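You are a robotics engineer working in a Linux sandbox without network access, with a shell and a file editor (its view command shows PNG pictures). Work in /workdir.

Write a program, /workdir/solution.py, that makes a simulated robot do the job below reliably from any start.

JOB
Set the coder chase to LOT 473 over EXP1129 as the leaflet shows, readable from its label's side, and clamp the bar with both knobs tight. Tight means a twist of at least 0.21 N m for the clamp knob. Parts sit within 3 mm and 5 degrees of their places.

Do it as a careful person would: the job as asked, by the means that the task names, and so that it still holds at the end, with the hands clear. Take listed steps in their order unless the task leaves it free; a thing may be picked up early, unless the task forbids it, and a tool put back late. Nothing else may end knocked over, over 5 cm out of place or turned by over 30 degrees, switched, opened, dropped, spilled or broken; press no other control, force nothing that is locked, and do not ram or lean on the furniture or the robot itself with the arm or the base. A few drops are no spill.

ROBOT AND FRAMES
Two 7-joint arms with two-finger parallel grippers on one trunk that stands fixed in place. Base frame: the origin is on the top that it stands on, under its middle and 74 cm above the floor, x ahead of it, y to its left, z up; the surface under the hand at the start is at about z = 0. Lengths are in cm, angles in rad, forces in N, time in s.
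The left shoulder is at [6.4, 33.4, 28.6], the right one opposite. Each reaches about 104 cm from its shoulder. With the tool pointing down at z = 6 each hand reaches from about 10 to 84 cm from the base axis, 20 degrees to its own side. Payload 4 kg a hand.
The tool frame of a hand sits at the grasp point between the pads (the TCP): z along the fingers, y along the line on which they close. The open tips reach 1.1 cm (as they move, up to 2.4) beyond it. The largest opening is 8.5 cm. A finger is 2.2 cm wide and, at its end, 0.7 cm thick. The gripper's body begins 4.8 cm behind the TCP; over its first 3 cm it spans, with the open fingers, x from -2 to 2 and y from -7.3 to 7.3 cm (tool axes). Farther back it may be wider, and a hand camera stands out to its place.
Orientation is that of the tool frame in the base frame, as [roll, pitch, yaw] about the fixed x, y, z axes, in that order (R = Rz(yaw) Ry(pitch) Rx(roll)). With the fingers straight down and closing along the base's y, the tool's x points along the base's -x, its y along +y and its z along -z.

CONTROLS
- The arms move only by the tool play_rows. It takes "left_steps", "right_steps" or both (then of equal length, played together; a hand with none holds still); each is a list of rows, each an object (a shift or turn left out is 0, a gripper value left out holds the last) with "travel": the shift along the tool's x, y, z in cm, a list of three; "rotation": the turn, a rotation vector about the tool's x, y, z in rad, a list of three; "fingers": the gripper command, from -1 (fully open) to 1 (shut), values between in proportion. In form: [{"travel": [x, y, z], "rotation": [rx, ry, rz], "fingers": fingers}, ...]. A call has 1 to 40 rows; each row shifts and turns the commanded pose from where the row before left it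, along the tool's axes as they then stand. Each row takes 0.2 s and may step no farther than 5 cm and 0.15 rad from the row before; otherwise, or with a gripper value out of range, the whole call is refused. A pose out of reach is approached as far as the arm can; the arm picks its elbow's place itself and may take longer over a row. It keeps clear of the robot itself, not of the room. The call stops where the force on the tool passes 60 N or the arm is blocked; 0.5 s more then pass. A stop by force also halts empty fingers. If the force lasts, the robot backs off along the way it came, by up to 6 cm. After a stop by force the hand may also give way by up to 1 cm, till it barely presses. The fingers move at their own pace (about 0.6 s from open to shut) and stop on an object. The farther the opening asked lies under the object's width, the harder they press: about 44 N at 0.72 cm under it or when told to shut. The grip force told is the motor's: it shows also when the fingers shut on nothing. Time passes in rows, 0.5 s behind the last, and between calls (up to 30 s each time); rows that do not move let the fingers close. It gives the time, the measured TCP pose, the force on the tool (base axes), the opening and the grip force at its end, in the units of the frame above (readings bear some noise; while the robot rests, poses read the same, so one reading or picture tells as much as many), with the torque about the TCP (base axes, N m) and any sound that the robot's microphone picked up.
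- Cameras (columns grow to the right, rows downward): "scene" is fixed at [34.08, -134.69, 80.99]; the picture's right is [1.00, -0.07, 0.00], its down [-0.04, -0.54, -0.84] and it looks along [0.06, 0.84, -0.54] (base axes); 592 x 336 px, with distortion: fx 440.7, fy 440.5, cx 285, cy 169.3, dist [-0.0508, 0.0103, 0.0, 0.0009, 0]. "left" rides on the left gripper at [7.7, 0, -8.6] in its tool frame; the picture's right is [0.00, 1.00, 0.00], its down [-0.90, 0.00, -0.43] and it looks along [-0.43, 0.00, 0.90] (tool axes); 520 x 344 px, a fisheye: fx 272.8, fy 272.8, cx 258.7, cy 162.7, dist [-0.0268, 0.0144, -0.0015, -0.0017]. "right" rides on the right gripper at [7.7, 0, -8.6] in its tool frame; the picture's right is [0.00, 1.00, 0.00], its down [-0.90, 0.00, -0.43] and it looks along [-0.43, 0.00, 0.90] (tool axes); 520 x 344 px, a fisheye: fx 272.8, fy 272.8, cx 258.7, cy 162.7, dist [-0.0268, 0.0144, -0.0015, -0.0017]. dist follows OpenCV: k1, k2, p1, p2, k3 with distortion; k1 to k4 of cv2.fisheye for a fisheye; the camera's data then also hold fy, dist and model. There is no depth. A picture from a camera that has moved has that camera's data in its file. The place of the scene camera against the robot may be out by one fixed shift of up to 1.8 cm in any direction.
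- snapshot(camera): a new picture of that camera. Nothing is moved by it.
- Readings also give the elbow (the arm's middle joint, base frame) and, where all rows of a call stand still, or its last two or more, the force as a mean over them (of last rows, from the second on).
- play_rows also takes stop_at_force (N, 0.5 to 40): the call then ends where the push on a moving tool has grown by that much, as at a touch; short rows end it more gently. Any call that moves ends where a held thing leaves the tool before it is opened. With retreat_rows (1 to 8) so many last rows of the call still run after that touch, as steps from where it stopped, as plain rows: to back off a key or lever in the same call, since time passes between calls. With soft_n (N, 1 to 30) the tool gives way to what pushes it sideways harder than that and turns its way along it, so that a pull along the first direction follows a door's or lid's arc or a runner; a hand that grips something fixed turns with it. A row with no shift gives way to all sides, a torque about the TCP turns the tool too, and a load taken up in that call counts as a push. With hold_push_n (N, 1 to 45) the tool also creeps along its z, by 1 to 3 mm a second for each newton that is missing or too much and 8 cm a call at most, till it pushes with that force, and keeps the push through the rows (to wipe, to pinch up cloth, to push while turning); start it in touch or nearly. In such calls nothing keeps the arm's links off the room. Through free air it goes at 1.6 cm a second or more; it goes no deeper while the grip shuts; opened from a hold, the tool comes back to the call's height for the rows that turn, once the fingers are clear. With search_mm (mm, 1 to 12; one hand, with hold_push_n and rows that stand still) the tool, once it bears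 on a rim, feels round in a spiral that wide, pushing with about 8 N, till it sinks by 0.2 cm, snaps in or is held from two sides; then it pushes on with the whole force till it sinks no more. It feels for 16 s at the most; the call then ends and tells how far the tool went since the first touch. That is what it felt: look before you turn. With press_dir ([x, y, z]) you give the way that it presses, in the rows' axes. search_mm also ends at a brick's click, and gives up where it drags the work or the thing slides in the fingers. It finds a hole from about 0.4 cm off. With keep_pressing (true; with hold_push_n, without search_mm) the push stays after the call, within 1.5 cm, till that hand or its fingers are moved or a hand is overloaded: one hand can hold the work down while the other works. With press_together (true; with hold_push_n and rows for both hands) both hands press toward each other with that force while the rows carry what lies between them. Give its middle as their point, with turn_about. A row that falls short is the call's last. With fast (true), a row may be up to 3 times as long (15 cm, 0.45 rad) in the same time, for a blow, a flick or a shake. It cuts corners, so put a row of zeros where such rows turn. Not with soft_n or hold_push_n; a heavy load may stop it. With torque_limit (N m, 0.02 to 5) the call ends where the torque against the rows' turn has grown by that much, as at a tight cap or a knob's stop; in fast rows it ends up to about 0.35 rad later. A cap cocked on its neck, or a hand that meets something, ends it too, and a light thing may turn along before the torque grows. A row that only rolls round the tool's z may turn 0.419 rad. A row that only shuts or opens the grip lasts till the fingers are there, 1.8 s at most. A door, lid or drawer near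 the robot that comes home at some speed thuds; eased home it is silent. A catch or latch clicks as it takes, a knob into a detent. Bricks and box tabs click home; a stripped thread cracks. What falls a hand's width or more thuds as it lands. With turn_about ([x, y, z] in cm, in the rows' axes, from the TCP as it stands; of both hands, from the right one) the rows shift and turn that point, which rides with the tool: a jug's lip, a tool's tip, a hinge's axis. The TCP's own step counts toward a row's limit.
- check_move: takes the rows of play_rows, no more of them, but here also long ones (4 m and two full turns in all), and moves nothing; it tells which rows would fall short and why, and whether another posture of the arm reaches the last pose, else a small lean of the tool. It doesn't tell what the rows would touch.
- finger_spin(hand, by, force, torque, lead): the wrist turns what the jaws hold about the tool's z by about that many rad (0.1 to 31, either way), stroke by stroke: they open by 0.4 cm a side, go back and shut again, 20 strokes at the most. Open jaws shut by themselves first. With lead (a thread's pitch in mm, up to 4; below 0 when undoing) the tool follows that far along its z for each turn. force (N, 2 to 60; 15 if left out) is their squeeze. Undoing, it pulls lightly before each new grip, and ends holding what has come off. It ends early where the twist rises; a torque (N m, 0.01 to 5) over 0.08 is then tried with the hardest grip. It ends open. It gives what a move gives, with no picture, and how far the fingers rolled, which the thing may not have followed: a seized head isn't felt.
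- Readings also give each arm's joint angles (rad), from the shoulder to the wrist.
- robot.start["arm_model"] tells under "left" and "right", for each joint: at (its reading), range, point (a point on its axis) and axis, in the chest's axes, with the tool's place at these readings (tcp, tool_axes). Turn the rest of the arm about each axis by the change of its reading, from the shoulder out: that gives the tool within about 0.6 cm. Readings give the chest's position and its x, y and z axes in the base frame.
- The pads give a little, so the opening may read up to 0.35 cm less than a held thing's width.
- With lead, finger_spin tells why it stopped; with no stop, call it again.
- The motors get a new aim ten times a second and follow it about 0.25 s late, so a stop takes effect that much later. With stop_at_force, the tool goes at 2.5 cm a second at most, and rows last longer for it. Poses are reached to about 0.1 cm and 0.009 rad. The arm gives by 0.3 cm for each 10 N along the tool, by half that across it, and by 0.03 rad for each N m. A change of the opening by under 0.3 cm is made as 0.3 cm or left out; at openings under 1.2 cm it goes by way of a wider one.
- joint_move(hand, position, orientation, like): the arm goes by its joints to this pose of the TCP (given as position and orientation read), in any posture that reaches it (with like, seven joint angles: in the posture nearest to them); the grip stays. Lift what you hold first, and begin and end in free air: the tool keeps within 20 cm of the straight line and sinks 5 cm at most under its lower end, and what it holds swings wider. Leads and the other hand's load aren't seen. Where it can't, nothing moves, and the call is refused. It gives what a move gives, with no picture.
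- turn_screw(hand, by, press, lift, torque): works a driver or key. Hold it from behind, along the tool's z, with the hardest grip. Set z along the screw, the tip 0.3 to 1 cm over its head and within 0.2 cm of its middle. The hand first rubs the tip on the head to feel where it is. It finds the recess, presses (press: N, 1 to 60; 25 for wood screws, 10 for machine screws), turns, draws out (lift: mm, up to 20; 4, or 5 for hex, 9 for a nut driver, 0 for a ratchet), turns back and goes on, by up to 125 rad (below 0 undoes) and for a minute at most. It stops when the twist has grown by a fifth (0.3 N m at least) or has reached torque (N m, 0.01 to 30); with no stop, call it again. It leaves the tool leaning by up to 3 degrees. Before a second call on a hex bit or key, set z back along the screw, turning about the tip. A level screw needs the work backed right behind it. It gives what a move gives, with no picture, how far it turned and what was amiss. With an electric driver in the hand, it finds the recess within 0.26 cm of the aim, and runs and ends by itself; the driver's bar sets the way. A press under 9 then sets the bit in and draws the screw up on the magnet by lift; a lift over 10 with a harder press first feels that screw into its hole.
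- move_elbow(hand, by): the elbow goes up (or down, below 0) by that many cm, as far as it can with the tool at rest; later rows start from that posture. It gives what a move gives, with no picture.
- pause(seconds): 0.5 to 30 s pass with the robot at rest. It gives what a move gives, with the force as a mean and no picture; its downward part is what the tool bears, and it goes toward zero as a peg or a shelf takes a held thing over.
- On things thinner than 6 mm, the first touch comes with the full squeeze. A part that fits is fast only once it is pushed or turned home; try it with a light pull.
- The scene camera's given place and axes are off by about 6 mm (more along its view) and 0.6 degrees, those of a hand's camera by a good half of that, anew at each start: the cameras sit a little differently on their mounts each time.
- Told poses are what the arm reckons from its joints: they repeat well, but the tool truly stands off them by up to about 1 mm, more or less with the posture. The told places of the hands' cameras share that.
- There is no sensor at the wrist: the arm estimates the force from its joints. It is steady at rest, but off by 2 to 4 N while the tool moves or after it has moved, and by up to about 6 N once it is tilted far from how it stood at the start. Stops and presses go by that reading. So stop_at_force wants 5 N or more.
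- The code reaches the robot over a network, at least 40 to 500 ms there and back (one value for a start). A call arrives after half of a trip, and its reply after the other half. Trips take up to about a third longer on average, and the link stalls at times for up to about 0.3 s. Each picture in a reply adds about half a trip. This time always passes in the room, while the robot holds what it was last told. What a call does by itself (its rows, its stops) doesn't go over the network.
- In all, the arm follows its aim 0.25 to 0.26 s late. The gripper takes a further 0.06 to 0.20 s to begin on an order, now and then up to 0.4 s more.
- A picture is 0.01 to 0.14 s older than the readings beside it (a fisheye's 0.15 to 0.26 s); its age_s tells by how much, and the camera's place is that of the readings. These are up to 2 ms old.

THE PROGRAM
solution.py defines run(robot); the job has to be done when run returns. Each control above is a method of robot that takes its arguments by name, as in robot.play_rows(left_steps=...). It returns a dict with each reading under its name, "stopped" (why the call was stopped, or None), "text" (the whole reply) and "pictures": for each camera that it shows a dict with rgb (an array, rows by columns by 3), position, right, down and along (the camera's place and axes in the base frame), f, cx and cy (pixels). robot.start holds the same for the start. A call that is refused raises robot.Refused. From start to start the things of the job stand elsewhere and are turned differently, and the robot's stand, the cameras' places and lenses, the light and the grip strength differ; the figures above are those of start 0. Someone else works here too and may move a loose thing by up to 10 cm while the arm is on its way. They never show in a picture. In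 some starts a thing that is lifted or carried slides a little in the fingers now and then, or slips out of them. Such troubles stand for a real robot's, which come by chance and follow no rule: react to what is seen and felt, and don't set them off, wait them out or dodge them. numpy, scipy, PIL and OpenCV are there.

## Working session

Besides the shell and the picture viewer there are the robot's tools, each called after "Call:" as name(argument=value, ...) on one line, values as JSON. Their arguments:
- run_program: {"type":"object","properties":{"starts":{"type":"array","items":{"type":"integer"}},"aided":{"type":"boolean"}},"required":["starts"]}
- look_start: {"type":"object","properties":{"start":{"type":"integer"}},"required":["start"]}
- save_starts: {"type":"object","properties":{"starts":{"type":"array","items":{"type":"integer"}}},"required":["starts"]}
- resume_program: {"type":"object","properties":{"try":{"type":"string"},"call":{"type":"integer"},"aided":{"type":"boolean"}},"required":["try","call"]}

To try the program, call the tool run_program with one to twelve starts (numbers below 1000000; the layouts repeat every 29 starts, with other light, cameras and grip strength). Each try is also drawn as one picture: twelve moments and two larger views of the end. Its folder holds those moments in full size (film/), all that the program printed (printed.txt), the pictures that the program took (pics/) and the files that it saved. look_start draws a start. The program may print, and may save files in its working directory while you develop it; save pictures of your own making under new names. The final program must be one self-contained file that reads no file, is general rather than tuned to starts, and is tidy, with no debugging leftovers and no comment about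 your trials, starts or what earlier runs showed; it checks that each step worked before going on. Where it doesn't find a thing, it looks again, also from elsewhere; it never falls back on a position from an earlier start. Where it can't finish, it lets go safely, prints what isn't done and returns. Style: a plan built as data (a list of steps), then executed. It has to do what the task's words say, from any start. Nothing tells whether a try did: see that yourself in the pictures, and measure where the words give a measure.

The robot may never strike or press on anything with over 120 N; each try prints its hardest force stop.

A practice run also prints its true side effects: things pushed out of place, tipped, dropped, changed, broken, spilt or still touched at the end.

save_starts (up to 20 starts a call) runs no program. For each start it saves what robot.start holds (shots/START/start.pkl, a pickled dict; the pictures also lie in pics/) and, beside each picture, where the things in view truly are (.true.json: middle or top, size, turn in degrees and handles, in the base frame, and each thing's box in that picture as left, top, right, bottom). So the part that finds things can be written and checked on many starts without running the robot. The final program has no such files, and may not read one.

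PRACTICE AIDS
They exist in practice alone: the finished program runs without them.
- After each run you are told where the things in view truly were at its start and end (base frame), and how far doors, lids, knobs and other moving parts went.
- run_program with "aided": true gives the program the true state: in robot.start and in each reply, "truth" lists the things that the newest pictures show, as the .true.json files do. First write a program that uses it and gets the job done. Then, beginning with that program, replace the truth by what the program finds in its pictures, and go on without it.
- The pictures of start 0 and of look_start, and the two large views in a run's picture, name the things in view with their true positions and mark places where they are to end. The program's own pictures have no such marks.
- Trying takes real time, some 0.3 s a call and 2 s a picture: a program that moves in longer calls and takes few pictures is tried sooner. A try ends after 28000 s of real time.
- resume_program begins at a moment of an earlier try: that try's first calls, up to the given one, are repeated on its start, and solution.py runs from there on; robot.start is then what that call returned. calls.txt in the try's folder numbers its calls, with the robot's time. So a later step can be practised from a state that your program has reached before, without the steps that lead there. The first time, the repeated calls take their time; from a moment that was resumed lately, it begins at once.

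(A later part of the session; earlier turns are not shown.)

```bash
cd /workdir && cat dev/p5_parts.py
```

```text
# ---------------------------------------------------------------- the parts
# Each part's pose has its origin in the middle of its top face.  The chase's x runs along its rows and its label
# lies toward -y; a block's sign stands upright toward +y.

CHASE_HALF, CHASE_TOP = (12.03, 5.25), 2.7
PITCH, ROW_OFFSET, POCKET_HALF = 2.25, 2.6, (0.76, 0.95)
LABEL_Y, LABEL_HALF = -4.52, (4.44, 0.45)
STUD_X, SHOULDER, STUD_TIP = 10.2, 1.5, 4.0
HEAD_HALF, HEAD_HEIGHT, TYPE_HEIGHT = (1.0, 1.4), 1.5, 3.8
BAR_HALF, BAR_HEIGHT, BAR_HOLE = (11.8, 1.5), 1.0, 0.4
KNOB_RADIUS, KNOB_HEIGHT, KNOB_BORE = 1.6, 1.9, 0.55
HEIGHTS = {"type": TYPE_HEIGHT, "bar": BAR_HEIGHT, "knob": KNOB_HEIGHT}
POCKETS = [(row, column) for row in (0, 1) for column in range(7)]

# The white signs, as strokes through points (x, y, x, y, ...) on the top face, in 0.1 mm.  F, 5 and 8 are spare type.
UNDERLINE = (-55, -92, 55, -92)
SIGNS = {
    "L": [(-39, 75, -41, -50, 42, -50)],
    "O": [(-15, 72, -44, 48, -51, -2, -32, -42, 7, -53, 41, -33, 52, 16, 39, 57, 9, 72)],
    "T": [(-51, 71, 51, 71), (0, 71, 0, -53)],
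    "E": [(44, 71, -46, 72, -47, -50, 49, -50), (-40, 12, 38, 11)],
    "X": [(-42, 74, 45, -52), (40, 74, -46, -54)],
    "P": [(-44, -54, -47, 71, 18, 70, 44, 56, 45, 20, 20, 1, -40, 0)],
    "F": [(44, 74, -40, 72, -37, -54), (-36, 4, 42, 4)],
    "1": [(-38, 54, 3, 74, 0, -40), (-38, -51, 38, -51)],
    "2": [(-34, 49, -20, 67, 9, 71, 34, 59, 35, 26, -23, -25, -38, -52, 41, -51)],
    "3": [(-35, 51, -16, 70, 23, 67, 37, 45, 17, 11, -4, 10, 15, 11, 41, -20, 27, -48, -13, -52, -38, -31)],
    "4": [(25, -52, 23, 81, -51, -19, 46, -23)],
    "5": [(35, 73, -29, 74, -34, 15, 12, 25, 36, 11, 40, -28, 17, -50, -16, -50, -37, -32)],
    "7": [(-39, 70, 41, 70, -5, -12, -14, -54)],
    "8": [(-21, 19, -39, 57, -23, 78, 10, 82, 35, 65, 24, 22, -19, 21, -40, -13, -28, -37, 0, -50, 30, -40, 43, -10,
           19, 22)],
    "9": [(41, 10, -14, -1, -34, 16, -33, 55, -9, 71, 19, 68, 35, 48, 37, -21, 18, -48, -12, -52, -32, -39)],
}
STROKE, UNDERLINE_STROKE = 0.148, 0.097


@dataclass(eq=False)
class Part:
    kind: str
    pose: np.ndarray
    sign: str = ""
    match: float = 0.0
    sharpness: float = 0.0
    placed: bool = False
    look: np.ndarray = None

    def __str__(self):
        return f"the {self.kind} {self.sign}".strip()

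    def likes(self, pose):
        """The poses at which it is just as it is at the given one."""
        count = {"type": 1, "bar": 2, "knob": 12}[self.kind]
        return [pose @ flat(0, 0, 2 * math.pi * i / count) for i in range(count)]

    def boxes(self):
        """Its shape, in its own axes."""
        own = np.eye(4)
        if self.kind == "type":
            return [box(own, (-HEAD_HALF[0], -HEAD_HALF[1], -HEAD_HEIGHT), (*HEAD_HALF, 0)),
                    box(own, (-0.78, -0.98, -TYPE_HEIGHT), (0.78, 0.98, -HEAD_HEIGHT))]
        if self.kind == "bar":
            return [box(own, (-BAR_HALF[0], -BAR_HALF[1], -BAR_HEIGHT), (*BAR_HALF, 0))]
        if self.kind == "knob":
            return [box(flat(0, 0, yaw), (-1.4, -0.8, -KNOB_HEIGHT), (1.4, 0.8, 0)) for yaw in (0, 1.05, 2.1)]
        return [box(own, (-CHASE_HALF[0], -CHASE_HALF[1], -CHASE_TOP), (*CHASE_HALF, -0.02)),
                *(box(own, (x - 0.6, -0.6, 0), (x + 0.6, 0.6, STUD_TIP)) for x in (-STUD_X, STUD_X))]

    def solids(self):
        return [Box(self.pose @ b.pose, b.half) for b in self.boxes()]

    def face(self):
        """Points spread over the middle of its top."""
        return apply(self.pose, lattice(span(0.8, 0.2), span(0.8, 0.2)).reshape(-1, 3))

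    def balls(self, pose):
        """Balls (x, y, z, radius) that cover it while it is carried at that pose."""
        if self.kind == "type":
            balls = np.array([(0, y, -0.8, 1.25) for y in (-0.55, 0.55)] + [(0, 0, -2.7, 1.1)])
        elif self.kind == "bar":
            balls = np.array([(x, y, -0.4, 0.75) for x in span(11.2, 1.4) for y in (-0.85, 0.85)])
        else:
            balls = np.array([(0.7 * math.cos(a), 0.7 * math.sin(a), -0.95, 0.95) for a in span(2.4, 1.2)])
        return np.c_[apply(pose, balls[:, :3]), balls[:, 3]]


def pocket_place(pocket):
    """Where a block's top is when it sits in that pocket, in the chase's axes; row 0 is the upper line."""
    row, column = pocket
    return frame(((column - 3) * PITCH, ROW_OFFSET * (1 - 2 * row), HEAD_HEIGHT))


# ---------------------------------------------------------------- finding the parts

FACE = lattice(span(1.6, 0.05), span(1.6, 0.05))


def stroke_cover(stroke, half_width):
    points = np.reshape(stroke, (-1, 2)) / 100
    distance = np.min([rod((*a, 0), (*b, 0), half_width).distance(FACE) for a, b in zip(points, points[1:])], axis=0)
    return np.clip(0.5 - distance / 0.05, 0, 1)


SIGN_IMAGES = {sign: np.max([stroke_cover(s, STROKE) for s in strokes] + [stroke_cover(UNDERLINE, UNDERLINE_STROKE)],
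                            axis=0).astype(np.float32) for sign, strokes in SIGNS.items()}


def normalised(rows):
    rows = rows - rows.mean(axis=-1, keepdims=True)
    return rows / (np.linalg.norm(rows, axis=-1, keepdims=True) + 1e-6)


def sign_bank():
    """Every sign at every 10 degrees, as rows to be compared with a round patch."""
    disc = np.linalg.norm(FACE[::2, ::2], axis=-1) < 1.32
    names, rows = [], []
    for (sign, image), degrees in itertools.product(SIGN_IMAGES.items(), range(0, 360, 10)):
        turned = cv2.warpAffine(blur(image, 2.6), cv2.getRotationMatrix2D((32, 32), -degrees, 1), image.shape)
        names.append((sign, math.radians(degrees)))
        rows.append(turned[::2, ::2][disc])
    return disc, names, normalised(np.array(rows))


def face_look(picture, pose):
    """The picture's values at the points of FACE."""
    pixels = np.moveaxis(picture.project(apply(pose, FACE)), -1, 0)
    return map_coordinates(picture.rgb[..., 1], pixels[::-1], float, order=1, mode="nearest")


def fit_sign(picture, pose, sign, spread, look=None, starts=((0, 0, 0),)):
    """The pose near the given one at which the sign best matches the picture, and how well it does (up to 1).

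    Gloss and shadows on the face don't count.  look is the same face from an earlier picture, if there is one; where
    that shows the block to be just where it was, the pose stays.
    """
    spread = np.array(spread, float)
    used = within(FACE[..., 0], FACE[..., 1], HEAD_HALF[0] - 0.15, HEAD_HALF[1] - 0.2) > 0.5
    used &= np.indices(used.shape).sum(axis=0) % 2 == 0
    seen = picture.sees(apply(pose, FACE[used]))
    if seen.mean() < 0.6:
        return pose, 0.0
    known = look is not None
    if not known:
        look = blur(SIGN_IMAGES[sign], 0.6 + 17 * np.linalg.norm(pose[:3, 3] - picture.eye) / picture.focal[0])
    points, look = FACE[used][seen], look[used][seen]
    x, y = points[:, :2].T
    shades = [x ** i * y ** j for i in range(4) for j in range(4 - i)]
    basis = np.linalg.qr(np.array(shades + [look, look * x, look * y]).T)[0]
    shading, strokes = basis[:, :len(shades)], basis[:, len(shades):]

    def unexplained(values):
        pixels = picture.project(apply(nudged(pose, values * spread), points))
        shown = map_coordinates(picture.rgb[..., 1], pixels.T[::-1], float, order=1, mode="nearest")
        shown = normalised(shown - shading @ (shown @ shading))
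        return shown - strokes @ (shown @ strokes) * (shown @ look > 0)

    values = min((np.r_[start / (spread[:3] + 1e-9), 0, 0, 0] for start in starts),
                 key=lambda v: np.linalg.norm(unexplained(v)))
    values = refine(lambda v: 70 * unexplained(v), values)
    stayed, moved = (math.sqrt(max(1 - np.linalg.norm(unexplained(v)) ** 2, 0)) for v in (np.zeros(6), values))
    return (pose, stayed) if known and stayed > moved - 0.01 else (nudged(pose, values * spread), moved)


def read_block(picture, spot, bank):
    """The standing block whose sign shows at about that spot."""
    disc, names, rows = bank
    patch = picture.at(picture.rgb[..., 1].copy(), lattice(span(2.4, 0.1), span(2.4, 0.1)) + spot)
    strokes = cv2.morphologyEx(patch, cv2.MORPH_TOPHAT, cv2.getStructuringElement(cv2.MORPH_ELLIPSE, (9, 9)))
    windows = np.lib.stride_tricks.sliding_window_view(strokes[3:-3, 3:-3], disc.shape)
    scores = normalised(windows[..., disc]) @ rows.T
    red = np.median(picture.at(picture.blue, lattice(span(0.8, 0.1), span(0.8, 0.1)) + spot)) < -0.5
    scores[..., [sign.isalpha() != red for sign, _ in names]] = -1
    tried, best = [], Part("type", frame(spot))
    for index in np.argsort(-scores.max(axis=(0, 1)))[:40]:
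        sign, yaw = names[index]
        row, column = np.unravel_index(scores[..., index].argmax(), scores.shape[:2])
        if len(tried) == 4 or scores[row, column, index] < 0.5:
            break
        if not any(sign == s and abs(wrap(yaw - y)) < 0.6 for s, y in tried):
            tried.append((sign, yaw))
            start = flat(spot[0] + 0.1 * (column - 5), spot[1] + 0.1 * (row - 5), yaw, spot[2])
            pose, match = fit_sign(picture, start, sign, (0.3, 0.3, 0, 0, 0, 0.2))
            if match > best.match:
                best = Part("type", pose, sign, match, picture.sharpness(spot))
    return best


def area_in_view(picture, z, step, reach=42):
    """A lattice at that height round the point below the camera."""
    return lattice(span(reach, step) + picture.eye[0], span(reach, step) + picture.eye[1], z)


def peaks(values, points, least, gap):
    """The points at which the values are highest within the gap, best first."""
    size = 2 * round(gap / (points[0, 1, 0] - points[0, 0, 0])) + 1
    top = (values >= cv2.dilate(values, np.ones((size, size), np.uint8))) & (values > least)
    return points[top][np.argsort(-values[top])]


def find_blocks(picture, bank):
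    """The standing blocks that a picture shows: a bright spot of fine strokes, not blue, within a darker rim."""
    points = area_in_view(picture, TYPE_HEIGHT, 0.15, min(42, 1.4 * picture.eye[2]))
    light = picture.at(picture.light, points)
    spot = blur(light, 3.0) - blur(light, 6.0)
    strokes = blur(np.maximum(light - blur(light, 2.0), 0), 3.0)
    likely = np.sqrt(np.maximum(spot * strokes, 0)) * (blur(picture.at(picture.blue, points), 3.0) < -0.1)
    spots = peaks(likely * (picture.sharpness(points) > 4.5), points, 0.03, 1.0)
    spots = [spot for spot in spots[:120] if picture.sees(spot + lattice((-1.1, 1.1), (-1.1, 1.1))).all()]
    return [block for block in (read_block(picture, spot, bank) for spot in spots[:40]) if block.match > 0.86]


def chase_outlines(filled):
    pockets = [side for pocket in POCKETS if pocket not in filled
               for side in rectangle(*pocket_place(pocket)[:2, 3], 0, *POCKET_HALF)]
    return [Outline.of("light", pockets, 0.4, 0.06), Outline.of("blue", rectangle(0, 0, 0, *CHASE_HALF), 0.8, 0.025, rim=True),
            Outline.of("blue", rectangle(0, LABEL_Y, 0, *LABEL_HALF, 0.15), 0.6, 0.04, -1)]


def find_chase(pictures):
    """The chase by its two rows of dark pockets or heads on a grey plate, and how well it shows (100 is plainly)."""
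    points = REACHED + CHASE_TOP * UP

    def dark(picture):
        return np.clip(picture.at(blur(picture.light, 9) - picture.light, points), -0.3, 0.3)

    def grey(picture):
        return np.abs(picture.at(picture.blue, points) + 0.3) < 0.18

    def plate(x, y, yaw):
        rows, top = within(x, np.abs(y) - ROW_OFFSET, 3.5 * PITCH, POCKET_HALF[1]), within(x, y, *CHASE_HALF)
        around = within(x, y, CHASE_HALF[0] + 1.5, CHASE_HALF[1] + 1.5)
        return 4 * (rows - top * rows.sum() / top.sum()), 0.5 * (2 * top - around - rows)
    plate.radius = 15.5

    layers = [mosaic(pictures, points, feature)[0] for feature in (dark, grey)]
    score, pose = best_matches(layers, plate, points, np.radians(np.arange(0, 180, 2)))[0]
    return label_in_front(pictures, raised(pose, CHASE_TOP)), score


def label_in_front(pictures, pose):
    """The chase's pose, turned half round if its blue label shows on the other side."""
    def blueness(way):
        strip = apply(way, lattice(span(LABEL_HALF[0], 0.2), span(0.8, 0.2) + LABEL_Y))
        return mosaic(pictures, strip, lambda p: np.clip(p.at(p.blue, strip) - 0.08, 0, 0.2))[0].mean()

    return max((pose @ flat(0, 0, yaw) for yaw in (0, math.pi)), key=blueness)


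BAR_RIM = Outline.of("blue", rectangle(0, 0, 0, *BAR_HALF), 0.7, 0.02, rim=True)
BAR_EDGES = Outline.of("light", rectangle(0, 0, 0, *BAR_HALF), 0.5, 0.03, 0, rim=True)
BAR_HOLES = Outline.of("light", circle(-STUD_X, 0, 0, BAR_HOLE) + circle(STUD_X, 0, 0, BAR_HOLE), 1, 0.04)


def find_bar(pictures, also):
    """The bar: a grey strip of its size on the blue top."""
    points = REACHED + BAR_HEIGHT * UP

    def grey(picture):
        return 2.0 * ((np.abs(picture.at(picture.blue, points) + 0.3) < 0.18) & (picture.at(picture.light, points) > -0.5)) - 1

    def strip(x, y, yaw):
        return [2 * within(x, y, *BAR_HALF) - within(x, y, BAR_HALF[0] + 1.5, BAR_HALF[1] + 1.3)]
    strip.radius = 14

    layer = mosaic(pictures, points, grey, also)[0]
    score, pose = best_matches([layer], strip, points, np.radians(np.arange(0, 180, 2)))[0]
    return raised(pose, BAR_HEIGHT), score


KNOB_BRASS = Outline.of("blue", circle(0, 0, 0, KNOB_BORE, 24), 1, 0.05)


def fit_knob(picture, pose, spread, starts):
    """The pose near the given one at which the knob's brass bore meets the picture, and how well it does."""
    ring = np.array([corner for corner, _ in circle(0, 0, 0, 1.0)])
    blue = [picture.at(picture.blue, apply(pose, np.array(starts)[:, None] + ring * radius)).mean(axis=1)
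            for radius in (0.15, 0.4, 0.8)]
    start = starts[np.argmax(2 * blue[2] - blue[0] - blue[1])]
    pose, met = fit_outlines([picture], pose @ frame(start), [KNOB_BRASS], spread, (0.25, 0.15))
    return pose, met[0]


def find_knobs(picture, also):
    """The knobs that a picture shows: round spots of a deeper blue than the bench's, with a brass bore."""
    points = area_in_view(picture, KNOB_HEIGHT - 0.4, 0.2, min(42, 1.4 * picture.eye[2]))
    deep = picture.at(picture.blue, points) > 0.25
    starts, knobs = lattice(span(1, 0.1), span(1, 0.1)).reshape(-1, 3), []
    for spot in peaks(blur(deep, 4.0) * (picture.sharpness(points) > 3.5), points, 0.45, 2.0):
        if picture.sees(spot + lattice((-1, 1), (-1, 1)), also).all():
            pose, match = fit_knob(picture, frame((*spot[:2], KNOB_HEIGHT)), (0.3, 0.3, 0, 0, 0, 0), starts)
            knobs.append(Part("knob", pose, "", match, picture.sharpness(spot)))
    return knobs


def fit_part(picture, part, pose, spread):
    """The part's pose in a picture from close by, and whether it truly shows there.

    spread says how far the given pose may be off along and about the part's own axes.
    """
    steps = [span(2.5 * s, 0.15) if s > 0.12 else [0] for s in spread[:3]]
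    starts = list(itertools.product(*steps))
    if part.kind == "type":
        pose, match = fit_sign(picture, pose, part.sign, spread, part.look, starts)
    elif part.kind == "knob":
        pose, match = fit_knob(picture, pose, spread, starts)
    else:
        reaches = [reach for reach in (1.2, 0.6, 0.3, 0.15) if reach <= 2 * max(spread[1], spread[2] / 2, 0.15)]
        pose, met = fit_outlines([picture], pose, [BAR_RIM, BAR_EDGES, BAR_HOLES], spread, reaches)
        D('  bar met', met)  #D
        match = max(met[:2])
    D('  fit', part.kind, part.sign, match)  #D
    return pose, match > {"type": 0.85, "knob": 0.55, "bar": 0.65}[part.kind]
```

```bash
cd /workdir && cat dev/p7_cell.py; cat dev/load.py dev/mock.py tmp/m.py dev/lg; ls runs
```

```text
# ---------------------------------------------------------------- knowing where things are

NEEDED = collections.Counter([*"LOT473EXP1129", "bar", "knob", "knob"])
READABLE = 6.5


def aimed(spot, yaw, lean, distance, camera):
    """The tool pose that shows the spot above the fingers, at that distance from the camera."""
    tool = pointing_down(0, 0, 0, yaw, lean)
    return shifted(tool, spot - apply(tool @ camera, np.array([0, -0.15, 0.99]) * distance))


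class Cell:
    """The robot and what it knows of the bench."""

    def __init__(self, robot):
        self.robot, self.readings = robot, robot.start
        self.fixtures, self.trays, self.parts, self.pictures = list(MAST), [], [], []
        self.leaflet, self.top, self.chase = None, None, Part("chase", np.eye(4))
        self.filled, self.last_seen, self.busy = {}, {}, None
        self.bank = sign_bank()
        self.hands = [Hand(self, name) for name in ("left", "right")]

    def loose(self):
        return [p for p in self.parts if not p.placed and p is not self.chase
                and all(p is not hand.load for hand in self.hands)]

    def low_solids(self, near, without=(), reach=26):
        """The solids of the trays and parts round a pose."""
        solids = self.trays + [solid for part in self.parts if part not in without for solid in part.solids()]
        return [solid for solid in solids if solid.distance(near[:3, 3]) < reach]

    def scene_picture(self, data):
        return Picture(data, self.fixtures + [solid for hand in self.hands for solid in hand.solids()])

    def look_round(self):
        """Both hands draw in, rise and turn; that shows the leaflet, the wall, the trays and the bench's top."""
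        pictures = [self.scene_picture(self.robot.start["pictures"]["scene"])]
        for hand in self.hands:
            here = hand.polar
            hand.follow(hand.arm.sweep(here, np.array([here[0], 33, 38, math.copysign(2.1, here[3]), 0, 0])))
            hand.straighten()
        pictures.append(self.scene_picture(self.robot.snapshot(camera="scene")["pictures"]["scene"]))
        for hand in self.hands:
            own, step = [hand.picture()], hand.polar * (0, 0, 0, -1, 0, 0)
            for _ in range(2):
                hand.follow(hand.arm.sweep(hand.polar, hand.polar + step))
                own.append(hand.picture())
            hand.tint = np.median([picture.tint for picture in own])
            pictures += own
        self.leaflet, score = find_leaflet(pictures)
        if score < 0.1:
            raise Trouble("the leaflet is not in sight")
        for picture in pictures:
            picture.blockers += leaflet_solids(self.leaflet)
        wall = find_wall(pictures, self.leaflet)
        self.fixtures = MAST + leaflet_solids(self.leaflet) + [box(wall, (-200, 0, -10), (200, 50, 200))]
        half = np.array([*TRAY_HALF, 0]) + 0.4
        self.trays = [box(tray, -half, (*half[:2], TRAY_TOP)) for tray in find_trays(pictures)]
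        self.top = mosaic(pictures, REACHED, lambda p: bench_shows(p, REACHED))[0] > 0.5
        self.pictures = pictures
        self.choose_rests()

    def choose_rests(self):
        """Each arm rests high, drawn in and swung away from the parts as far as the wall lets it."""
        middle = apply(self.leaflet, (0, -22, 0))
        for hand in self.hands:
            way, options = middle - hand.arm.shoulder, []
            for side in (-1, 1):
                swings = side * np.arange(0, 2.2, 0.1)
                tools = hand.arm.from_polar(np.array([(math.atan2(way[1], way[0]) + swing, 29, 48, 0, 0, 0)
                                                      for swing in swings]))
                room = np.minimum.accumulate(hand.slack(tools, FULL_OPENING, other=[]))
                clear = np.linalg.norm((tools[:, :3, 3] - hand.other.arm.shoulder)[:, :2], axis=1)
                options += zip(20 * np.minimum(room, 2) + np.minimum(clear, 88) - 5 * np.abs(swings), tools)
            hand.rest = max(options, key=lambda option: option[0])[1]

    def view(self, targets, weights, spots, distance, hands=None, avoid=()):
        """Takes a picture from where a hand sees most of the targets sharply; avoid lists yaws already used."""
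        sharp = 0.7 * self.hands[0].last_picture.focal[0] / distance
        options = []
        for hand in hands or self.hands:
            views = list(itertools.product(spots, np.arange(0, 2 * math.pi, math.pi / 8), (0.0, 0.3, 0.7, -0.35)))
            tools = np.array([aimed(*view, distance, hand.camera) for view in views])
            free = hand.slack(tools, hand.opening, hand.load_balls()) > 0.5
            here = hand.polar
            for (_, yaw, lean), tool in zip(itertools.compress(views, free), tools[free]):
                picture = hand.preview(tool, hand.opening)
                gain = weights @ (picture.sees(targets) * np.clip(picture.sharpness(targets) / sharp, 0, 1) ** 4)
                effort = np.linalg.norm((hand.arm.polar(tool) - here) * (40, 1, 1, 25, 0, 0)) + 150 * abs(lean - 0.1)
                fresh = min([abs(wrap(yaw - used)) for used in avoid] + [2.0]) / 2
                options.append((gain * fresh / (1 + effort / 400), hand, tool))
        for worth, hand, tool in sorted(options, key=lambda option: -option[0])[:12]:
            with contextlib.suppress(Trouble):
                if worth > 0:
                    hand.travel(tool)
                    return hand.picture()
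        raise Trouble("no camera gets a view")

    def forget(self, part):
        """The part is not where it was thought to be; older pictures would mislead the search for it."""
        D('forget', str(part), xyy(part.pose))  #D
        if part in self.parts:
            self.parts.remove(part)
        self.last_seen[part.sign or part.kind], self.pictures = part.pose, []

    def take_in(self, picture):
        """Notes and returns the blocks and knobs that a picture shows; forgets parts where it shows the bare bench."""
        fixed = self.trays + [solid for part in self.parts if part not in self.loose() for solid in part.solids()]
        for part in self.loose():
            face = part.face()
            if (picture.sharpness(face).min() > 5 and picture.sees(face, fixed).all()
                    and bench_shows(picture, face).all() and np.ptp(picture.at(picture.light, face)) < 0.25):
                self.forget(part)
        shown = []
        for seen in find_blocks(picture, self.bank) + find_knobs(picture, fixed):
            foot = seen.pose[:3, 3] * (1, 1, 0.6)
            if any(tray.distance(foot) < 0 for tray in self.trays):
                seen.sign = "spare"
            elif any(solid.distance(foot) < 0.4 for solid in fixed + self.fixtures):
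                continue
            same = [p for p in self.loose() if p.kind == seen.kind and apart(p.pose, seen.pose)[0] < 1.9]
            if not same:
                D('new', seen.kind, seen.sign, xyy(seen.pose), seen.match, seen.sharpness)  #D
                self.parts.append(seen)
            elif same[0] not in shown and seen.sharpness > min(same[0].sharpness, READABLE):
                if seen.kind == "knob":
                    seen.pose[:3, :3] = same[0].pose[:3, :3]
                vars(same[0]).update(vars(seen))
            shown += same[:1] or [seen]
        return shown

    def lacking(self):
        return NEEDED - collections.Counter(part.sign or part.kind for part in self.parts)

    def spot_plates(self):
        """Tells the chase and the bar, where they are not known, from all the latest pictures together."""
        if self.pictures and self.chase not in self.parts:
            pose, score = find_chase(self.pictures)
            D('chase', xyy(pose), score)  #D
            if score > 70:
                self.move_chase(pose)
                self.parts = [part for part in self.parts if part.placed
                              or self.chase.solids()[0].distance(part.pose[:3, 3] * (1, 1, 0)) > 0] + [self.chase]
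        if self.pictures and self.chase in self.parts and self.lacking()["bar"]:
            pose, score = find_bar(self.pictures, self.chase.solids() + self.trays)
            D('bar', xyy(pose), score)  #D
            if score > 80:
                self.parts.append(Part("bar", pose))

    def search(self, found, near=None):
        """Looks over the bench from close by, from a spot outward, until found() holds."""
        points = apply(self.leaflet, lattice(span(57, 3), np.arange(-57, 12, 3), TYPE_HEIGHT)).reshape(-1, 3)
        points = points[np.all([solid.distance(points) > 1 for solid in self.fixtures + self.trays], axis=0)]
        centre = apply(self.leaflet, (0, -20, 0)) if near is None else near[:3, 3]
        away = np.linalg.norm(points - centre, axis=1)
        weights = 1 / (1 + (away / (40 if near is None else 12)) ** 4)
        on_top = cv2.morphologyEx(self.top.astype(np.uint8), cv2.MORPH_CLOSE, np.ones((41, 41), np.uint8))
        weights *= 0.05 + on_top[lattice_index(REACHED, points)]
        crowd = np.exp(-(np.linalg.norm(points[:, None] - points, axis=-1) / 10) ** 2)
        for _ in range(24):
            self.spot_plates()
            if found():
                return True
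            spots = points[np.argsort(-crowd @ weights)[[0, 6]]]
            try:
                picture = self.view(points, weights, spots, 30)
            except Trouble:
                weights *= 1 - crowd[np.argmax(crowd @ weights)]
                continue
            self.pictures = self.pictures[-20:] + [picture]
            if self.chase in self.parts:
                self.take_in(picture)
            weights *= np.where(picture.sees(points) & (picture.sharpness(points) > READABLE), 0.03, 1.0)
        return found()

    def on_chase(self):
        """What stands up from the chase, in the chase's axes."""
        return self.chase.boxes()[1:] + [Box(inverse(self.chase.pose) @ solid.pose, solid.half)
                                         for part in self.parts if part.placed for solid in part.solids()]

    def fit_chase(self, picture):
        """Corrects the chase's pose, and that of what is set in it, from a picture taken above it."""
        pose, met = fit_outlines([picture], self.chase.pose, chase_outlines(self.filled),
                                 (0.3, 0.3, 0.02, 0.001, 0.001, 0.02), (0.5, 0.25, 0.15), self.on_chase())
        D('chase fit', six(inverse(self.chase.pose) @ pose), met)  #D
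        if met[:2].sum() < (1.1 if len(self.filled) < 8 else 0.55):
            self.forget(self.chase)
            raise Trouble("the chase is not where it was")
        self.move_chase(pose)

    def move_chase(self, pose):
        for part in self.parts:
            if part.placed:
                part.pose = pose @ inverse(self.chase.pose) @ part.pose
        self.chase.pose = pose

    def calibrate(self, hand):
        """Finds how the hand's camera truly sits on its mount, from pictures of the chase from all round."""
        targets = apply(self.chase.pose, lattice(span(12, 2), span(5, 2.5))).reshape(-1, 3)
        pictures = []
        for x, distance in ((-4, 27), (4, 27), (0, 21), (0, 24)):
            used = [yaw_of(picture.tool) for picture in pictures]
            pictures.append(self.view(targets, np.ones(len(targets)), apply(self.chase.pose, [(x, 0, 0)]), distance,
                                      [hand], used))
        pose = self.chase.pose if self.filled else label_in_front(pictures, self.chase.pose)
        mount, pose, met = fit_mount(pictures, pose, chase_outlines(self.filled), self.on_chase())
        D('mount', hand.name, six(mount), six(pose), met)  #D
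        if met < 0.5:
            self.forget(self.chase)
            raise Trouble("the chase is not where it was")
        hand.mount, hand.calibrated = mount, True
        self.move_chase(pose)


import sys,pickle,glob,json,time
src=''.join(open(f).read() for f in sorted(glob.glob('/workdir/dev/p[0-9]*.py')))
exec(compile(src,'/workdir/tmp/all.py','exec')); open('/workdir/tmp/all.py','w').write(src)
np.set_printoptions(precision=2,suppress=True,linewidth=170)
def tool_from(r,h):
    T=np.eye(4);T[:3,3]=r[h+'_position'];T[:3,:3]=Rotation.from_euler('xyz',r[h+'_orientation']).as_matrix();return T
def mkpic(c,data,r,arms):
    bl=list(MAST)
    for h,A in arms.items():
        T=tool_from(r,h)
        if h==c: bl+=A.solids(T,np.array(r[h+'_elbow']))[:3]+finger_boxes(T,r[h+'_gripper_width'])
        else: bl+=A.solids(T,np.array(r[h+'_elbow']))+finger_boxes(T,r[h+'_gripper_width'])+[rod(apply(T,(0,0,-13)),apply(T,(7,0,-13)),5)]
    p=Picture(data,bl);p.name=c;return p
def start_pics(st):
    arms={h:Arm(h,st) for h in('left','right')}
    return [mkpic(c,d,st,arms) for c,d in st['pictures'].items()]
def run_pics(path):
    K=pickle.load(open(path,'rb'));st=K['start'];arms={h:Arm(h,st) for h in('left','right')}
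    return start_pics(st),[mkpic(p[0],p[1],p[2],arms) for p in K['pics']]
def xyy(T): return np.array([T[0,3],T[1,3],math.degrees(yaw_of(T))])
def truth(s):
    T={}
    for c in ['scene','right','left']:
        for t in json.load(open(f'/workdir/shots/{s%29}/pics/000_{c}.true.json'))['things']: T[(t['name'],tuple(t['centre']))]=t
    return list(T.values())
def draw(p,pts,s=2,col=(0,255,255),im=None):
    if im is None: im=cv2.resize(p.rgb[...,::-1].astype(np.uint8),None,fx=s,fy=s,interpolation=cv2.INTER_CUBIC)
    uv=p.project(np.asarray(pts,float).reshape(-1,3))
    for u in uv[p.inside(uv)]: cv2.circle(im,(int(round((u[0]+.5)*s-.5)),int(round((u[1]+.5)*s-.5))),1,col,-1)
    return im
NAMES={'letter l':'L','letter o':'O','letter t':'T','four':'4','seven':'7','three':'3','letter e':'E','letter x':'X','letter p':'P','one':'1','two':'2','nine':'9'}
def tname(t): return NAMES.get(t['name'].replace(' type block',''),t['name'].split()[-1])
def tpose(t): return flat(*t['centre'][:2],math.radians(t['yaw']),t['foot_top_z'][1] if 'chase' not in t['name'] else 2.5)
def D(*a): print(*[np.round(x,3).tolist() if isinstance(x,(np.ndarray,float)) else x for x in a])
def six(T): return np.r_[T[:3,3],np.degrees(turn_vector(T[:3,:3]))]
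def unpack(r):
    if isinstance(r,dict) and r.get('pictures'):
        r=dict(r);r['pictures']={c:{**d,'rgb':cv2.imdecode(d['rgb'],1)} for c,d in r['pictures'].items()}
    return r
def load_rec(run):
    K=pickle.load(open(glob.glob(f'/workdir/runs/{run}/rec.pkl')[0],'rb'));return unpack(K['start']),K['rec']
def rec_pics(run):
    st,rec=load_rec(run);arms={h:Arm(h,st) for h in('left','right')};r=st;out={}
    for i,(k,a,x) in enumerate(rec):
        if k=='snapshot':
            p=out[i+1]=mkpic(a['camera'],unpack(x)['pictures'][a['camera']],r,arms);p.readings=r;p.number=i+1
            if p.name!='scene': p.tool=p.told@inverse(Picture(st['pictures'][p.name],[]).told)@tool_from(st,p.name)
        elif k!='check_move' and isinstance(x,dict): r=x
    return out
class End(BaseException): pass
class Replay:
    class Refused(Exception): pass
    def __init__(s,run,upto=10**9): s.start,s.rec=load_rec(run);s.i=0;s.upto=upto
    def __getattr__(s,k):
        def f(**a):
            if s.i>=min(len(s.rec),s.upto): raise End()
            n,_,r=s.rec[s.i];s.i+=1
            if n!=k: raise End(f'diverged at {s.i}: {k} vs {n}')
            if isinstance(r,str): raise s.Refused(r)
            return unpack(r)
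        return f
exec(open('/workdir/dev/load.py').read())
ROOMS=pickle.load(open('/workdir/tmp/rooms.pkl','rb'))
class Mock:
    class Refused(Exception): pass
    def __init__(s,n):
        s.start=pickle.load(open(f'/workdir/shots/{n}/start.pkl','rb'));s.r={k:v for k,v in s.start.items() if k not in('pictures','arm_model')}
        s.arms={h:Arm(h,s.start) for h in('left','right')};s.rows=0;s.r['stopped']=None
    def put(s,h,T):
        q,e,_,_=s.arms[h].posture(T[None]);s.r=dict(s.r)
        s.r[h+'_position']=T[:3,3];s.r[h+'_orientation']=Rotation.from_matrix(T[:3,:3]).as_euler('xyz');s.r[h+'_joint angles']=q[0];s.r[h+'_elbow']=e[0]
    def check_move(s,**k): return {'text':'every row is in reach'}
    def play_rows(s,left_steps=None,right_steps=None,**k):
        for h,rows in(('left',left_steps),('right',right_steps)):
            if rows:
                assert len(rows)<=40;T=tool_from(s.r,h);s.rows+=len(rows)+2.5
                for r in rows:
                    assert np.linalg.norm(r.get('travel',0))<=5 and np.linalg.norm(r.get('rotation',0))<=.15
                    T=T@frame(r.get('travel',(0,0,0)),r.get('rotation',(0,0,0)))
                    if 'fingers' in r: s.r[h+'_gripper_width']=(1-r['fingers'])*4.25
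                s.put(h,T)
        return s.r
    def move_elbow(s,**k): return s.r
    def joint_move(s,**k): return s.r
def mock_cell(n,behind=19):
    m=Mock(n);c=Cell(m);L,tr=ROOMS[n%29]
    for h in c.hands:
        p=h.polar;m.put(h.name,h.arm.from_polar(np.array([[p[0],33,38,-math.copysign(2.1,p[3]),0,0]]))[0]);c.readings=m.r
    c.leaflet=L;c.fixtures=MAST+leaflet_solids(L)+[box(L@frame((0,behind,0)),(-200,0,-10),(200,50,200))]
    c.trays=[box(t,(-7.9,-5.7,-.4),(7.9,5.7,2.4)) for t in tr]
    for t in truth(n):
        k='type' if 'type' in t['name'] else t['name'].split()[-1]
        p=Part(k,tpose(t),tname(t) if k=='type' else '');c.parts.append(p)
        if k=='chase': c.chase=p
    c.top=(apply(inverse(L),REACHED)[...,1]<0)&(apply(inverse(L),REACHED)[...,1]>-48)&(np.abs(apply(inverse(L),REACHED)[...,0])<50)
    c.choose_rests()
    return m,c
exec(open('/workdir/dev/mock.py').read())
ORDER=[('type',s,pocket_place(p),pocket_berths) for s,p in zip("LOT473EXP1129",[(0,c) for c in(0,1,2,4,5,6)]+[(1,c) for c in range(7)])]
ORDER+=[('bar','',frame((0,0,2.5)),bar_berths)]+[('knob','',frame((x,0,4.4+.75)),knob_berths) for x in(-10.2,10.2)]
def gname(b):
    g=b.grip;return f"{b.hand.name[0]}{'L' if g.width>2.5 else 's'}{round(math.degrees(math.acos(min(1,-g.tool[2,2]))))}"
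for n in map(int,sys.argv[2:]):
    m,c=mock_cell(n);t=time.time();out=[];c.chase.pose[2,3]=2.7
    for h in c.hands: h.calibrated=True
    for kind,sg,seat,bf in ORDER:
        part=([p for p in c.loose() if (p.kind,p.sign)==(kind,sg)] or [None])[0]
        if part is None and kind=='knob': part=Part('knob',knob0);c.parts.append(part)
        if part is None: continue
        if kind=='knob': knob0=part.pose
        s=(sg or kind)+':'
        try:
            for i in range(3 if kind!='type' or sys.argv[1]=='all' else 0):
                ends=bf(c,part,c.chase.pose@seat);a,b=plan_carry(c,part,ends);h=a.hand;h.berth=a
                m.r[h.name+'_gripper_width']=a.opening;h.travel(a.way_in()[0]);h.load,h.held_at=part,inverse(a.grip.tool);m.r[h.name+'_gripper_width']=a.grip.width
                h.travel(b.way_in()[0]);h.load=None;part.pose=b.pose
                s+=gname(a)+('' if b in ends else '>')+('^' if b in ends and b.rise<2 else '')+(f'({len(ends)})' if kind!='type' else '')
                if b in ends: break
        except Trouble as e:
            s+=' !!'+str(e)
            for h in c.hands: h.load=None
        part.pose=c.chase.pose@seat;part.placed=True
        if s[-1]!=':': out.append(s)
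    print(n,' '.join(out),f'{time.time()-t:.0f}s rows {m.rows*.2:.0f}s',flush=True)
#!/bin/bash
grep -v "^new\|^# .* snap\|^  fit type\|move_elbow" /workdir/runs/$1/log.txt | sed -E 's/\((left|right) hand\): the force on the tool changed by as much as was asked//; s/, /,/g; s/-0\.0\b/0/g; s/\b0\.0\b/0/g' | cut -c1-${2:-200}
003_start18
004_start2
006_start2
007_start1
007_start14
007_start16
007_start17
008_start24
009_start21
009_start24
010_start20
011_start20
011_start3
012_start20
012_start24
013_start20
014_start20
015_start20
016_start24
016_start5
```

```bash
cd /workdir && dev/lg 016_start24 170 | sed -n 1,140p; ls runs/016_start24 runs/016_start24/film
```

```text
===== 0 find the parts 0 call 0
# 3 joint_move {'hand': 'left'}  9.4
chase [14.5,2.5,2.7,86.0] 112.311
bar [37.0,5.5,1.0,78.0] 104.313
===== 14 lay the bar over the studs 72.8 call 34
mount right [-0.132,0.017,0.205,-0.257,-0.044,-0.259] [13.975,2.704,2.618,-0.07,0.04,86.501] 0.942
  bar met [0.986,1.0,1.0]
  fit bar  1.0
take right the bar [-0.052,0.217,0,0,0,-1.263] [36.777,5.494,1.0,76.737] 0 5.0 [3.2,0,1.602,180.0,0,0]
feel [0.059,-0.015,0.052,-0.091,-0.172,0.247] [1.4,0,1.2]
gripped 2.96 30.1
  bar met [0.895,0.981,0.562]
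  fit bar  0.981
held [-0.205,-0.012,-0.059,0.075,-0.004,0.345]
  bar met [0.5,0.804,0.062]
  fit bar  0.804
load [-0.036,0.01,-0.285,0.049,-2.852,-0.125]
chase fit [0.026,-0.015,0.011,-0.003,0.004,-0.001] [0.812,1.0,0.952]
# 62 play_rows {'stop_at_force': 8.0} stopped in row 2  110.0
feel [-0.101,0.002,-2.731,0.08,0.236,0.162] [1.4,-2.4,-1.4]
# 63 play_rows {'hold_push_n': 6,'search_mm': 4,'press_dir': [0.04698269807777461,-0.0015908941551350392,0.9988944364331598]} stopped in row 2 (right hand): it sank and b
searched [-0.173,-0.032,0.006,0.014,-0.28,-0.011] [('stopped','stopped in row 2 (right hand): it sank and bears again,or is held from two sides; the commanded pose is now
  bar met [0.135,0.99,0.5]
  fit bar  0.99
seated [0.005,0.016,0.105,0.006,-0.078,-0.055] True
===== 15 tighten the left knob 117.9 call 67
take right the knob [0.296,0.556,0,0,0,0] [44.664,24.974,1.9,120.0] 0.917 5.0 [0,0,1.132,180.0,0,0]
feel [0.025,0.009,-0.068,-0.206,-0.172,0.022] [1.3,-0.9,-0.1]
gripped 3.08 29.6
  fit knob  0.958
held [-0.109,0.009,-0.049,0.11,-0.155,-0.043]
  fit knob  0.708
load [-0.161,0.007,-0.263,-0.017,0.293,0]
chase fit [-0.046,0.023,0.013,-0.027,-0.018,-0.085] [0.827,1.0,1.0]
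# 83 play_rows {'stop_at_force': 8.0} stopped in row 2  136.8
feel [0.112,0.024,-0.793,-0.02,0.051,-0.162] [0.8,-0.8,2.1]
# 84 play_rows {'hold_push_n': 6,'search_mm': 4,'press_dir': [-0.001999998666666786,-0.0015926497311821003,0.9999967317307424]} stopped in row 2 (right hand): it sank and
searched [-0.111,-0.095,0.257,0.037,-0.58,-0.105] [('stopped','stopped in row 2 (right hand): it sank and bears again,or is held from two sides; the commanded pose is now
stroke 1.259 0 3.04 -0.14 [4.0,-1.0,-0.5] -0.26 [-0.039,0.086,-0.02]
stroke 2.521 0 3.04 -0.05 [3.8,2.5,1.4] -0.25 [0.014,0.075,0.06]
stroke 3.771 0 3.04 -0.05 [2.5,5.4,-0.4] -0.283 [0.044,0.103,0.02]
stroke 5.023 0 3.0 -0.1 [2.1,3.1,-0.8] -0.309 [-0.066,0.044,0.081]
stroke 6.282 0 2.96 -0.01 [3.6,3.6,0.5] -0.337 [0.008,0.103,0.07]
stroke 7.538 0 2.96 -0.11 [5.4,5.4,0.7] -0.354 [0.061,0.092,0.09]
stroke 8.795 0 2.96 0.03 [3.1,6.3,0] -0.372 [0.015,0.075,0.14]
stroke 10.049 0 2.96 -0.02 [3.7,6.2,-0.3] -0.389 [0.029,0.078,0.19]
stroke 11.302 0 2.96 -0.18 [0.3,9.1,-1.0] -0.408 [0.057,0.119,0.18]
stroke 12.561 0 3.08 -0.17 [-1.0,9.7,0.6] -0.415 [-0.007,0.041,0.17]
stroke 13.82 0 3.08 -0.05 [1.6,10.8,1.2] -0.428 [0.016,0.075,0.29]
stroke 15.075 0 2.96 -0.06 [4.9,11.0,0.4] -0.445 [0.019,0.061,0.28]
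stroke 16.327 0 3.08 -0.01 [4.2,11.9,0.1] -0.452 [-0.004,0.064,0.25]
stroke 17.581 0 2.96 -0.15 [3.2,12.3,-0.2] -0.468 [-0.056,0.038,0.301]
stroke 18.841 0 2.96 -0.14 [2.5,11.8,0.8] -0.466 [-0.069,0,0.301]
stroke 20.096 0 2.96 -0.08 [4.2,13.1,1.7] -0.475 [0.031,0.078,0.35]
stroke 21.352 0 2.96 -0.1 [3.6,14.5,1.3] -0.478 [0.02,0.025,0.43]
stroke 22.61 0 2.96 -0.08 [5.7,13.5,2.0] -0.489 [-0.063,0.008,0.401]
stroke 23.866 0 2.96 0.01 [4.0,14.7,2.0] -0.49 [0.009,0.044,0.43]
stroke 25.125 0 2.96 -0.02 [4.8,14.8,1.2] -0.492 [-0.04,0.005,0.48]
stroke 26.38 0 3.08 0.01 [5.6,15.2,0.2] -0.496 [0.049,0.03,0.51]
stroke 27.642 0 3.0 -0.08 [3.7,16.5,2.0] -0.504 [0.107,0.028,0.519]
stroke 28.898 0 2.96 -0.1 [2.5,12.6,2.1] -0.517 [-0.163,-0.201,0.541]
stroke 30.153 0 2.96 0.03 [4.1,13.1,0.3] -0.499 [0.032,-0.125,0.7]
stroke 31.41 0 3.0 -0.06 [5.3,8.6,0.1] -0.51 [-0.06,-0.209,0.67]
stroke 32.667 0 3.0 -0.05 [4.3,6.4,0.2] -0.513 [-0.06,-0.209,0.65]
stroke 33.928 0 2.96 -0.02 [7.1,3.9,0.5] -0.513 [-0.018,-0.2,0.67]
stroke 35.192 0 2.96 -0.02 [5.5,-1.0,-0.4] -0.517 [-0.032,-0.203,0.66]
stroke 36.438 0 2.96 -0.03 [7.3,-2.7,0.9] -0.52 [-0.064,-0.217,0.79]
stroke 37.703 0 2.96 -0.03 [7.6,-3.3,0] -0.513 [0.046,-0.158,0.72]
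stroke 38.954 0 3.04 -0.03 [5.0,-9.9,0.7] -0.515 [0.027,-0.206,0.75]
stroke 40.207 0 2.96 -0.02 [7.8,-11.0,1.9] -0.527 [-0.056,-0.223,0.78]
stroke 41.461 0 3.08 -0.13 [5.0,-12.5,2.5] -0.513 [0.008,-0.181,0.77]
stroke 42.72 0 2.96 -0.09 [6.2,-14.5,7.8] -0.534 [0.089,-0.092,0.629]
stroke 43.977 0 2.96 -0.04 [2.0,-16.5,3.6] -0.524 [0.071,-0.103,0.799]
stroke 45.237 0 2.96 -0.03 [7.0,-23.6,9.3] -0.524 [-0.291,-0.415,0.692]
stroke 46.496 0 2.96 -0.03 [5.4,-14.2,3.9] -0.51 [0.44,0.456,0.756]
stroke 47.743 0 3.04 0.02 [1.4,-12.6,2.0] -0.532 [0.073,0.208,0.8]
stroke 49.008 0 2.96 -0.05 [1.8,-7.7,5.8] -0.522 [0.111,0.23,0.699]
stroke 50.258 0 2.96 -0.09 [0,-7.2,6.2] -0.525 [0.012,0.152,0.77]
stroke 51.521 0 2.96 -0.11 [-2.5,-5.7,1.3] -0.524 [0.031,0.163,0.77]
stroke 52.778 0 2.96 -0.01 [-0.3,-4.6,2.8] -0.522 [-0.049,0.132,0.761]
stroke 54.029 0 2.96 -0.02 [-3.6,0.5,0.2] -0.552 [0.042,0.18,0.79]
stroke 55.292 0 2.96 0.02 [1.2,-0.3,3.8] -0.586 [-0.028,0.13,0.63]
stroke 56.543 0 2.96 -0.06 [-1.0,3.2,1.5] -0.576 [0.028,0.177,0.77]
stroke 57.797 0 2.96 -0.04 [-3.4,5.3,1.3] -0.574 [0.003,0.158,0.69]
  fit knob  0.958
seated [0.02,-0.002,-0.881,-0.003,0.005,0] True
forget the knob [13.376,-7.638,7.548,146.52]
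TROUBLE the knob is not tight
take right the knob [-0.241,-0.116,0,0,0,0] [27.928,-1.441,1.9,-60.0] 0.792 5.0 [0,0,1.132,180.0,0,0]
feel [0.006,0.048,0.082,0.091,0.115,0.39] [0.4,-0.5,1.7]
gripped 3.04 30.0
  fit knob  1.0
held [-0.017,-0.005,0.037,-0.24,0.117,0.378]
  fit knob  0.833
load [-0.102,0.003,-0.143,-0.019,0.392,0]
chase fit [0.385,-0.052,-0.007,0.002,0.026,-0.473] [0.894,0.5,1.0]
# 247 play_rows {'stop_at_force': 8.0} stopped in row 2  422.9
feel [0.037,-0.037,-1.441,0.045,-0.306,0.057] [1.5,-0.6,0.6]
searched [0.061,-0.103,-1.121,0.15,0.099,0.857] [('stopped',None),('time',439.9),('the right tool went since the first touch',[0.08,0.02,-0.01])]
  fit knob  0.625
load [-0.209,-0.001,-0.159,0.015,-0.112,0]
chase fit [0.049,0.08,-0.006,-0.001,0.017,0.144] [0.891,0.625,1.0]
# 254 play_rows {'stop_at_force': 8.0} stopped in row 2  444.4
feel [-0.012,-0.056,-1.266,-0.096,-0.031,0.085] [2.3,-1.0,2.0]
searched [0.048,-0.194,-0.955,0.196,0.138,-0.488] [('stopped',None),('time',461.6),('the right tool went since the first touch',[0.1,0.07,-0.01])]
  fit knob  0.583
load [-0.084,0.001,-0.099,0.002,0.339,0]
chase fit [-0.043,-0.007,-0.007,0.001,0.017,-0.016] [0.857,0.625,1.0]
# 261 play_rows {'stop_at_force': 8.0} stopped in row 2  466.2
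feel [0.003,-0.054,-1.118,0.032,0.137,0.07] [0.7,-0.4,1.1]
searched [0.011,-0.159,-0.818,-0.162,0.081,0.872] [('stopped',None),('time',483.1),('the right tool went since the first touch',[0.08,0.1,-0.01])]
TROUBLE the knob does not go into its place
  fit knob  0.792
load [-0.224,0.001,-0.242,-0.009,-0.14,0]
feel [-0.094,-0.096,0.007,-0.162,0.092,-0.172] [0.8,-0.6,0.6]
take right the knob [-0.49,-0.544,0,0,0,0] [26.652,-2.333,1.9,105.0] 0.792 5.0 [0,0,1.132,180.0,0,0]
feel [0.024,0.077,-0.018,-0.206,-0.115,0.091] [0.3,-1.4,1.7]
gripped 3.04 29.7
  fit knob  1.0
held [-0.056,0.057,-0.053,0.13,-0.039,0.136]
  fit knob  1.0
load [-0.125,-0.007,-0.147,-0.01,0.626,0]
chase fit [-0.05,0.026,0.003,-0.01,-0.017,-0.253] [0.908,1.0,0.967]
# 291 play_rows {'stop_at_force': 8.0} stopped in row 2  519.7
feel [0.06,0.092,-1.391,-0.081,0.16,-0.228] [2.2,-1.1,0]
searched [-0.014,0.124,-1.062,-0.09,-0.073,0.917] [('stopped',None),('time',536.7),('the right tool went since the first touch',[0.08,-0.04,-0.04])]
  fit knob  0.917
load [-0.1,-0.018,-0.001,-0.004,0.6,0]
chase fit [0.036,-0.044,0.014,-0.015,-0.012,0.066] [0.852,1.0,0.967]
# 298 play_rows {'stop_at_force': 8.0} stopped in row 2  541.0
feel [0.061,0.117,-1.326,0.045,-0.156,-0.048] [1.0,0.2,0.7]
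searched [-0.033,0.162,-1.037,-0.212,0.354,1.271] [('stopped',None),('time',558.1),('the right tool went since the first touch',[0.09,-0.07,0])]
  fit knob  0.917
load [-0.025,-0.007,-0.041,-0.004,0.714,0]
chase fit [-0.012,0.039,-0.004,-0.009,-0.023,0.041] [0.879,1.0,0.967]
# 305 play_rows {'stop_at_force': 8.0} stopped in row 2  562.5
feel [-0.004,0.004,-1.301,-0.106,0.089,-0.234] [0.3,-0.9,1.3]
searched [-0.071,0.053,-1.013,-0.143,-0.087,0.968] [('stopped',None),('time',579.5),('the right tool went since the first touch',[0.09,-0.06,0])]
TROUBLE the knob does not go into its place
  fit knob  0.833
runs/016_start24:
calls.txt
film
film.png
log.txt
pics
printed.txt
rec.pkl
solution.py
state14.pkl
state15.pkl

runs/016_start24/film:
00_0s.png
01_37s.png
02_83s.png
03_122s.png
04_181s.png
05_251s.png
06_313s.png
07_440s.png
08_610s.png
09_761s.png
10_897s.png
11_1054s.png
```

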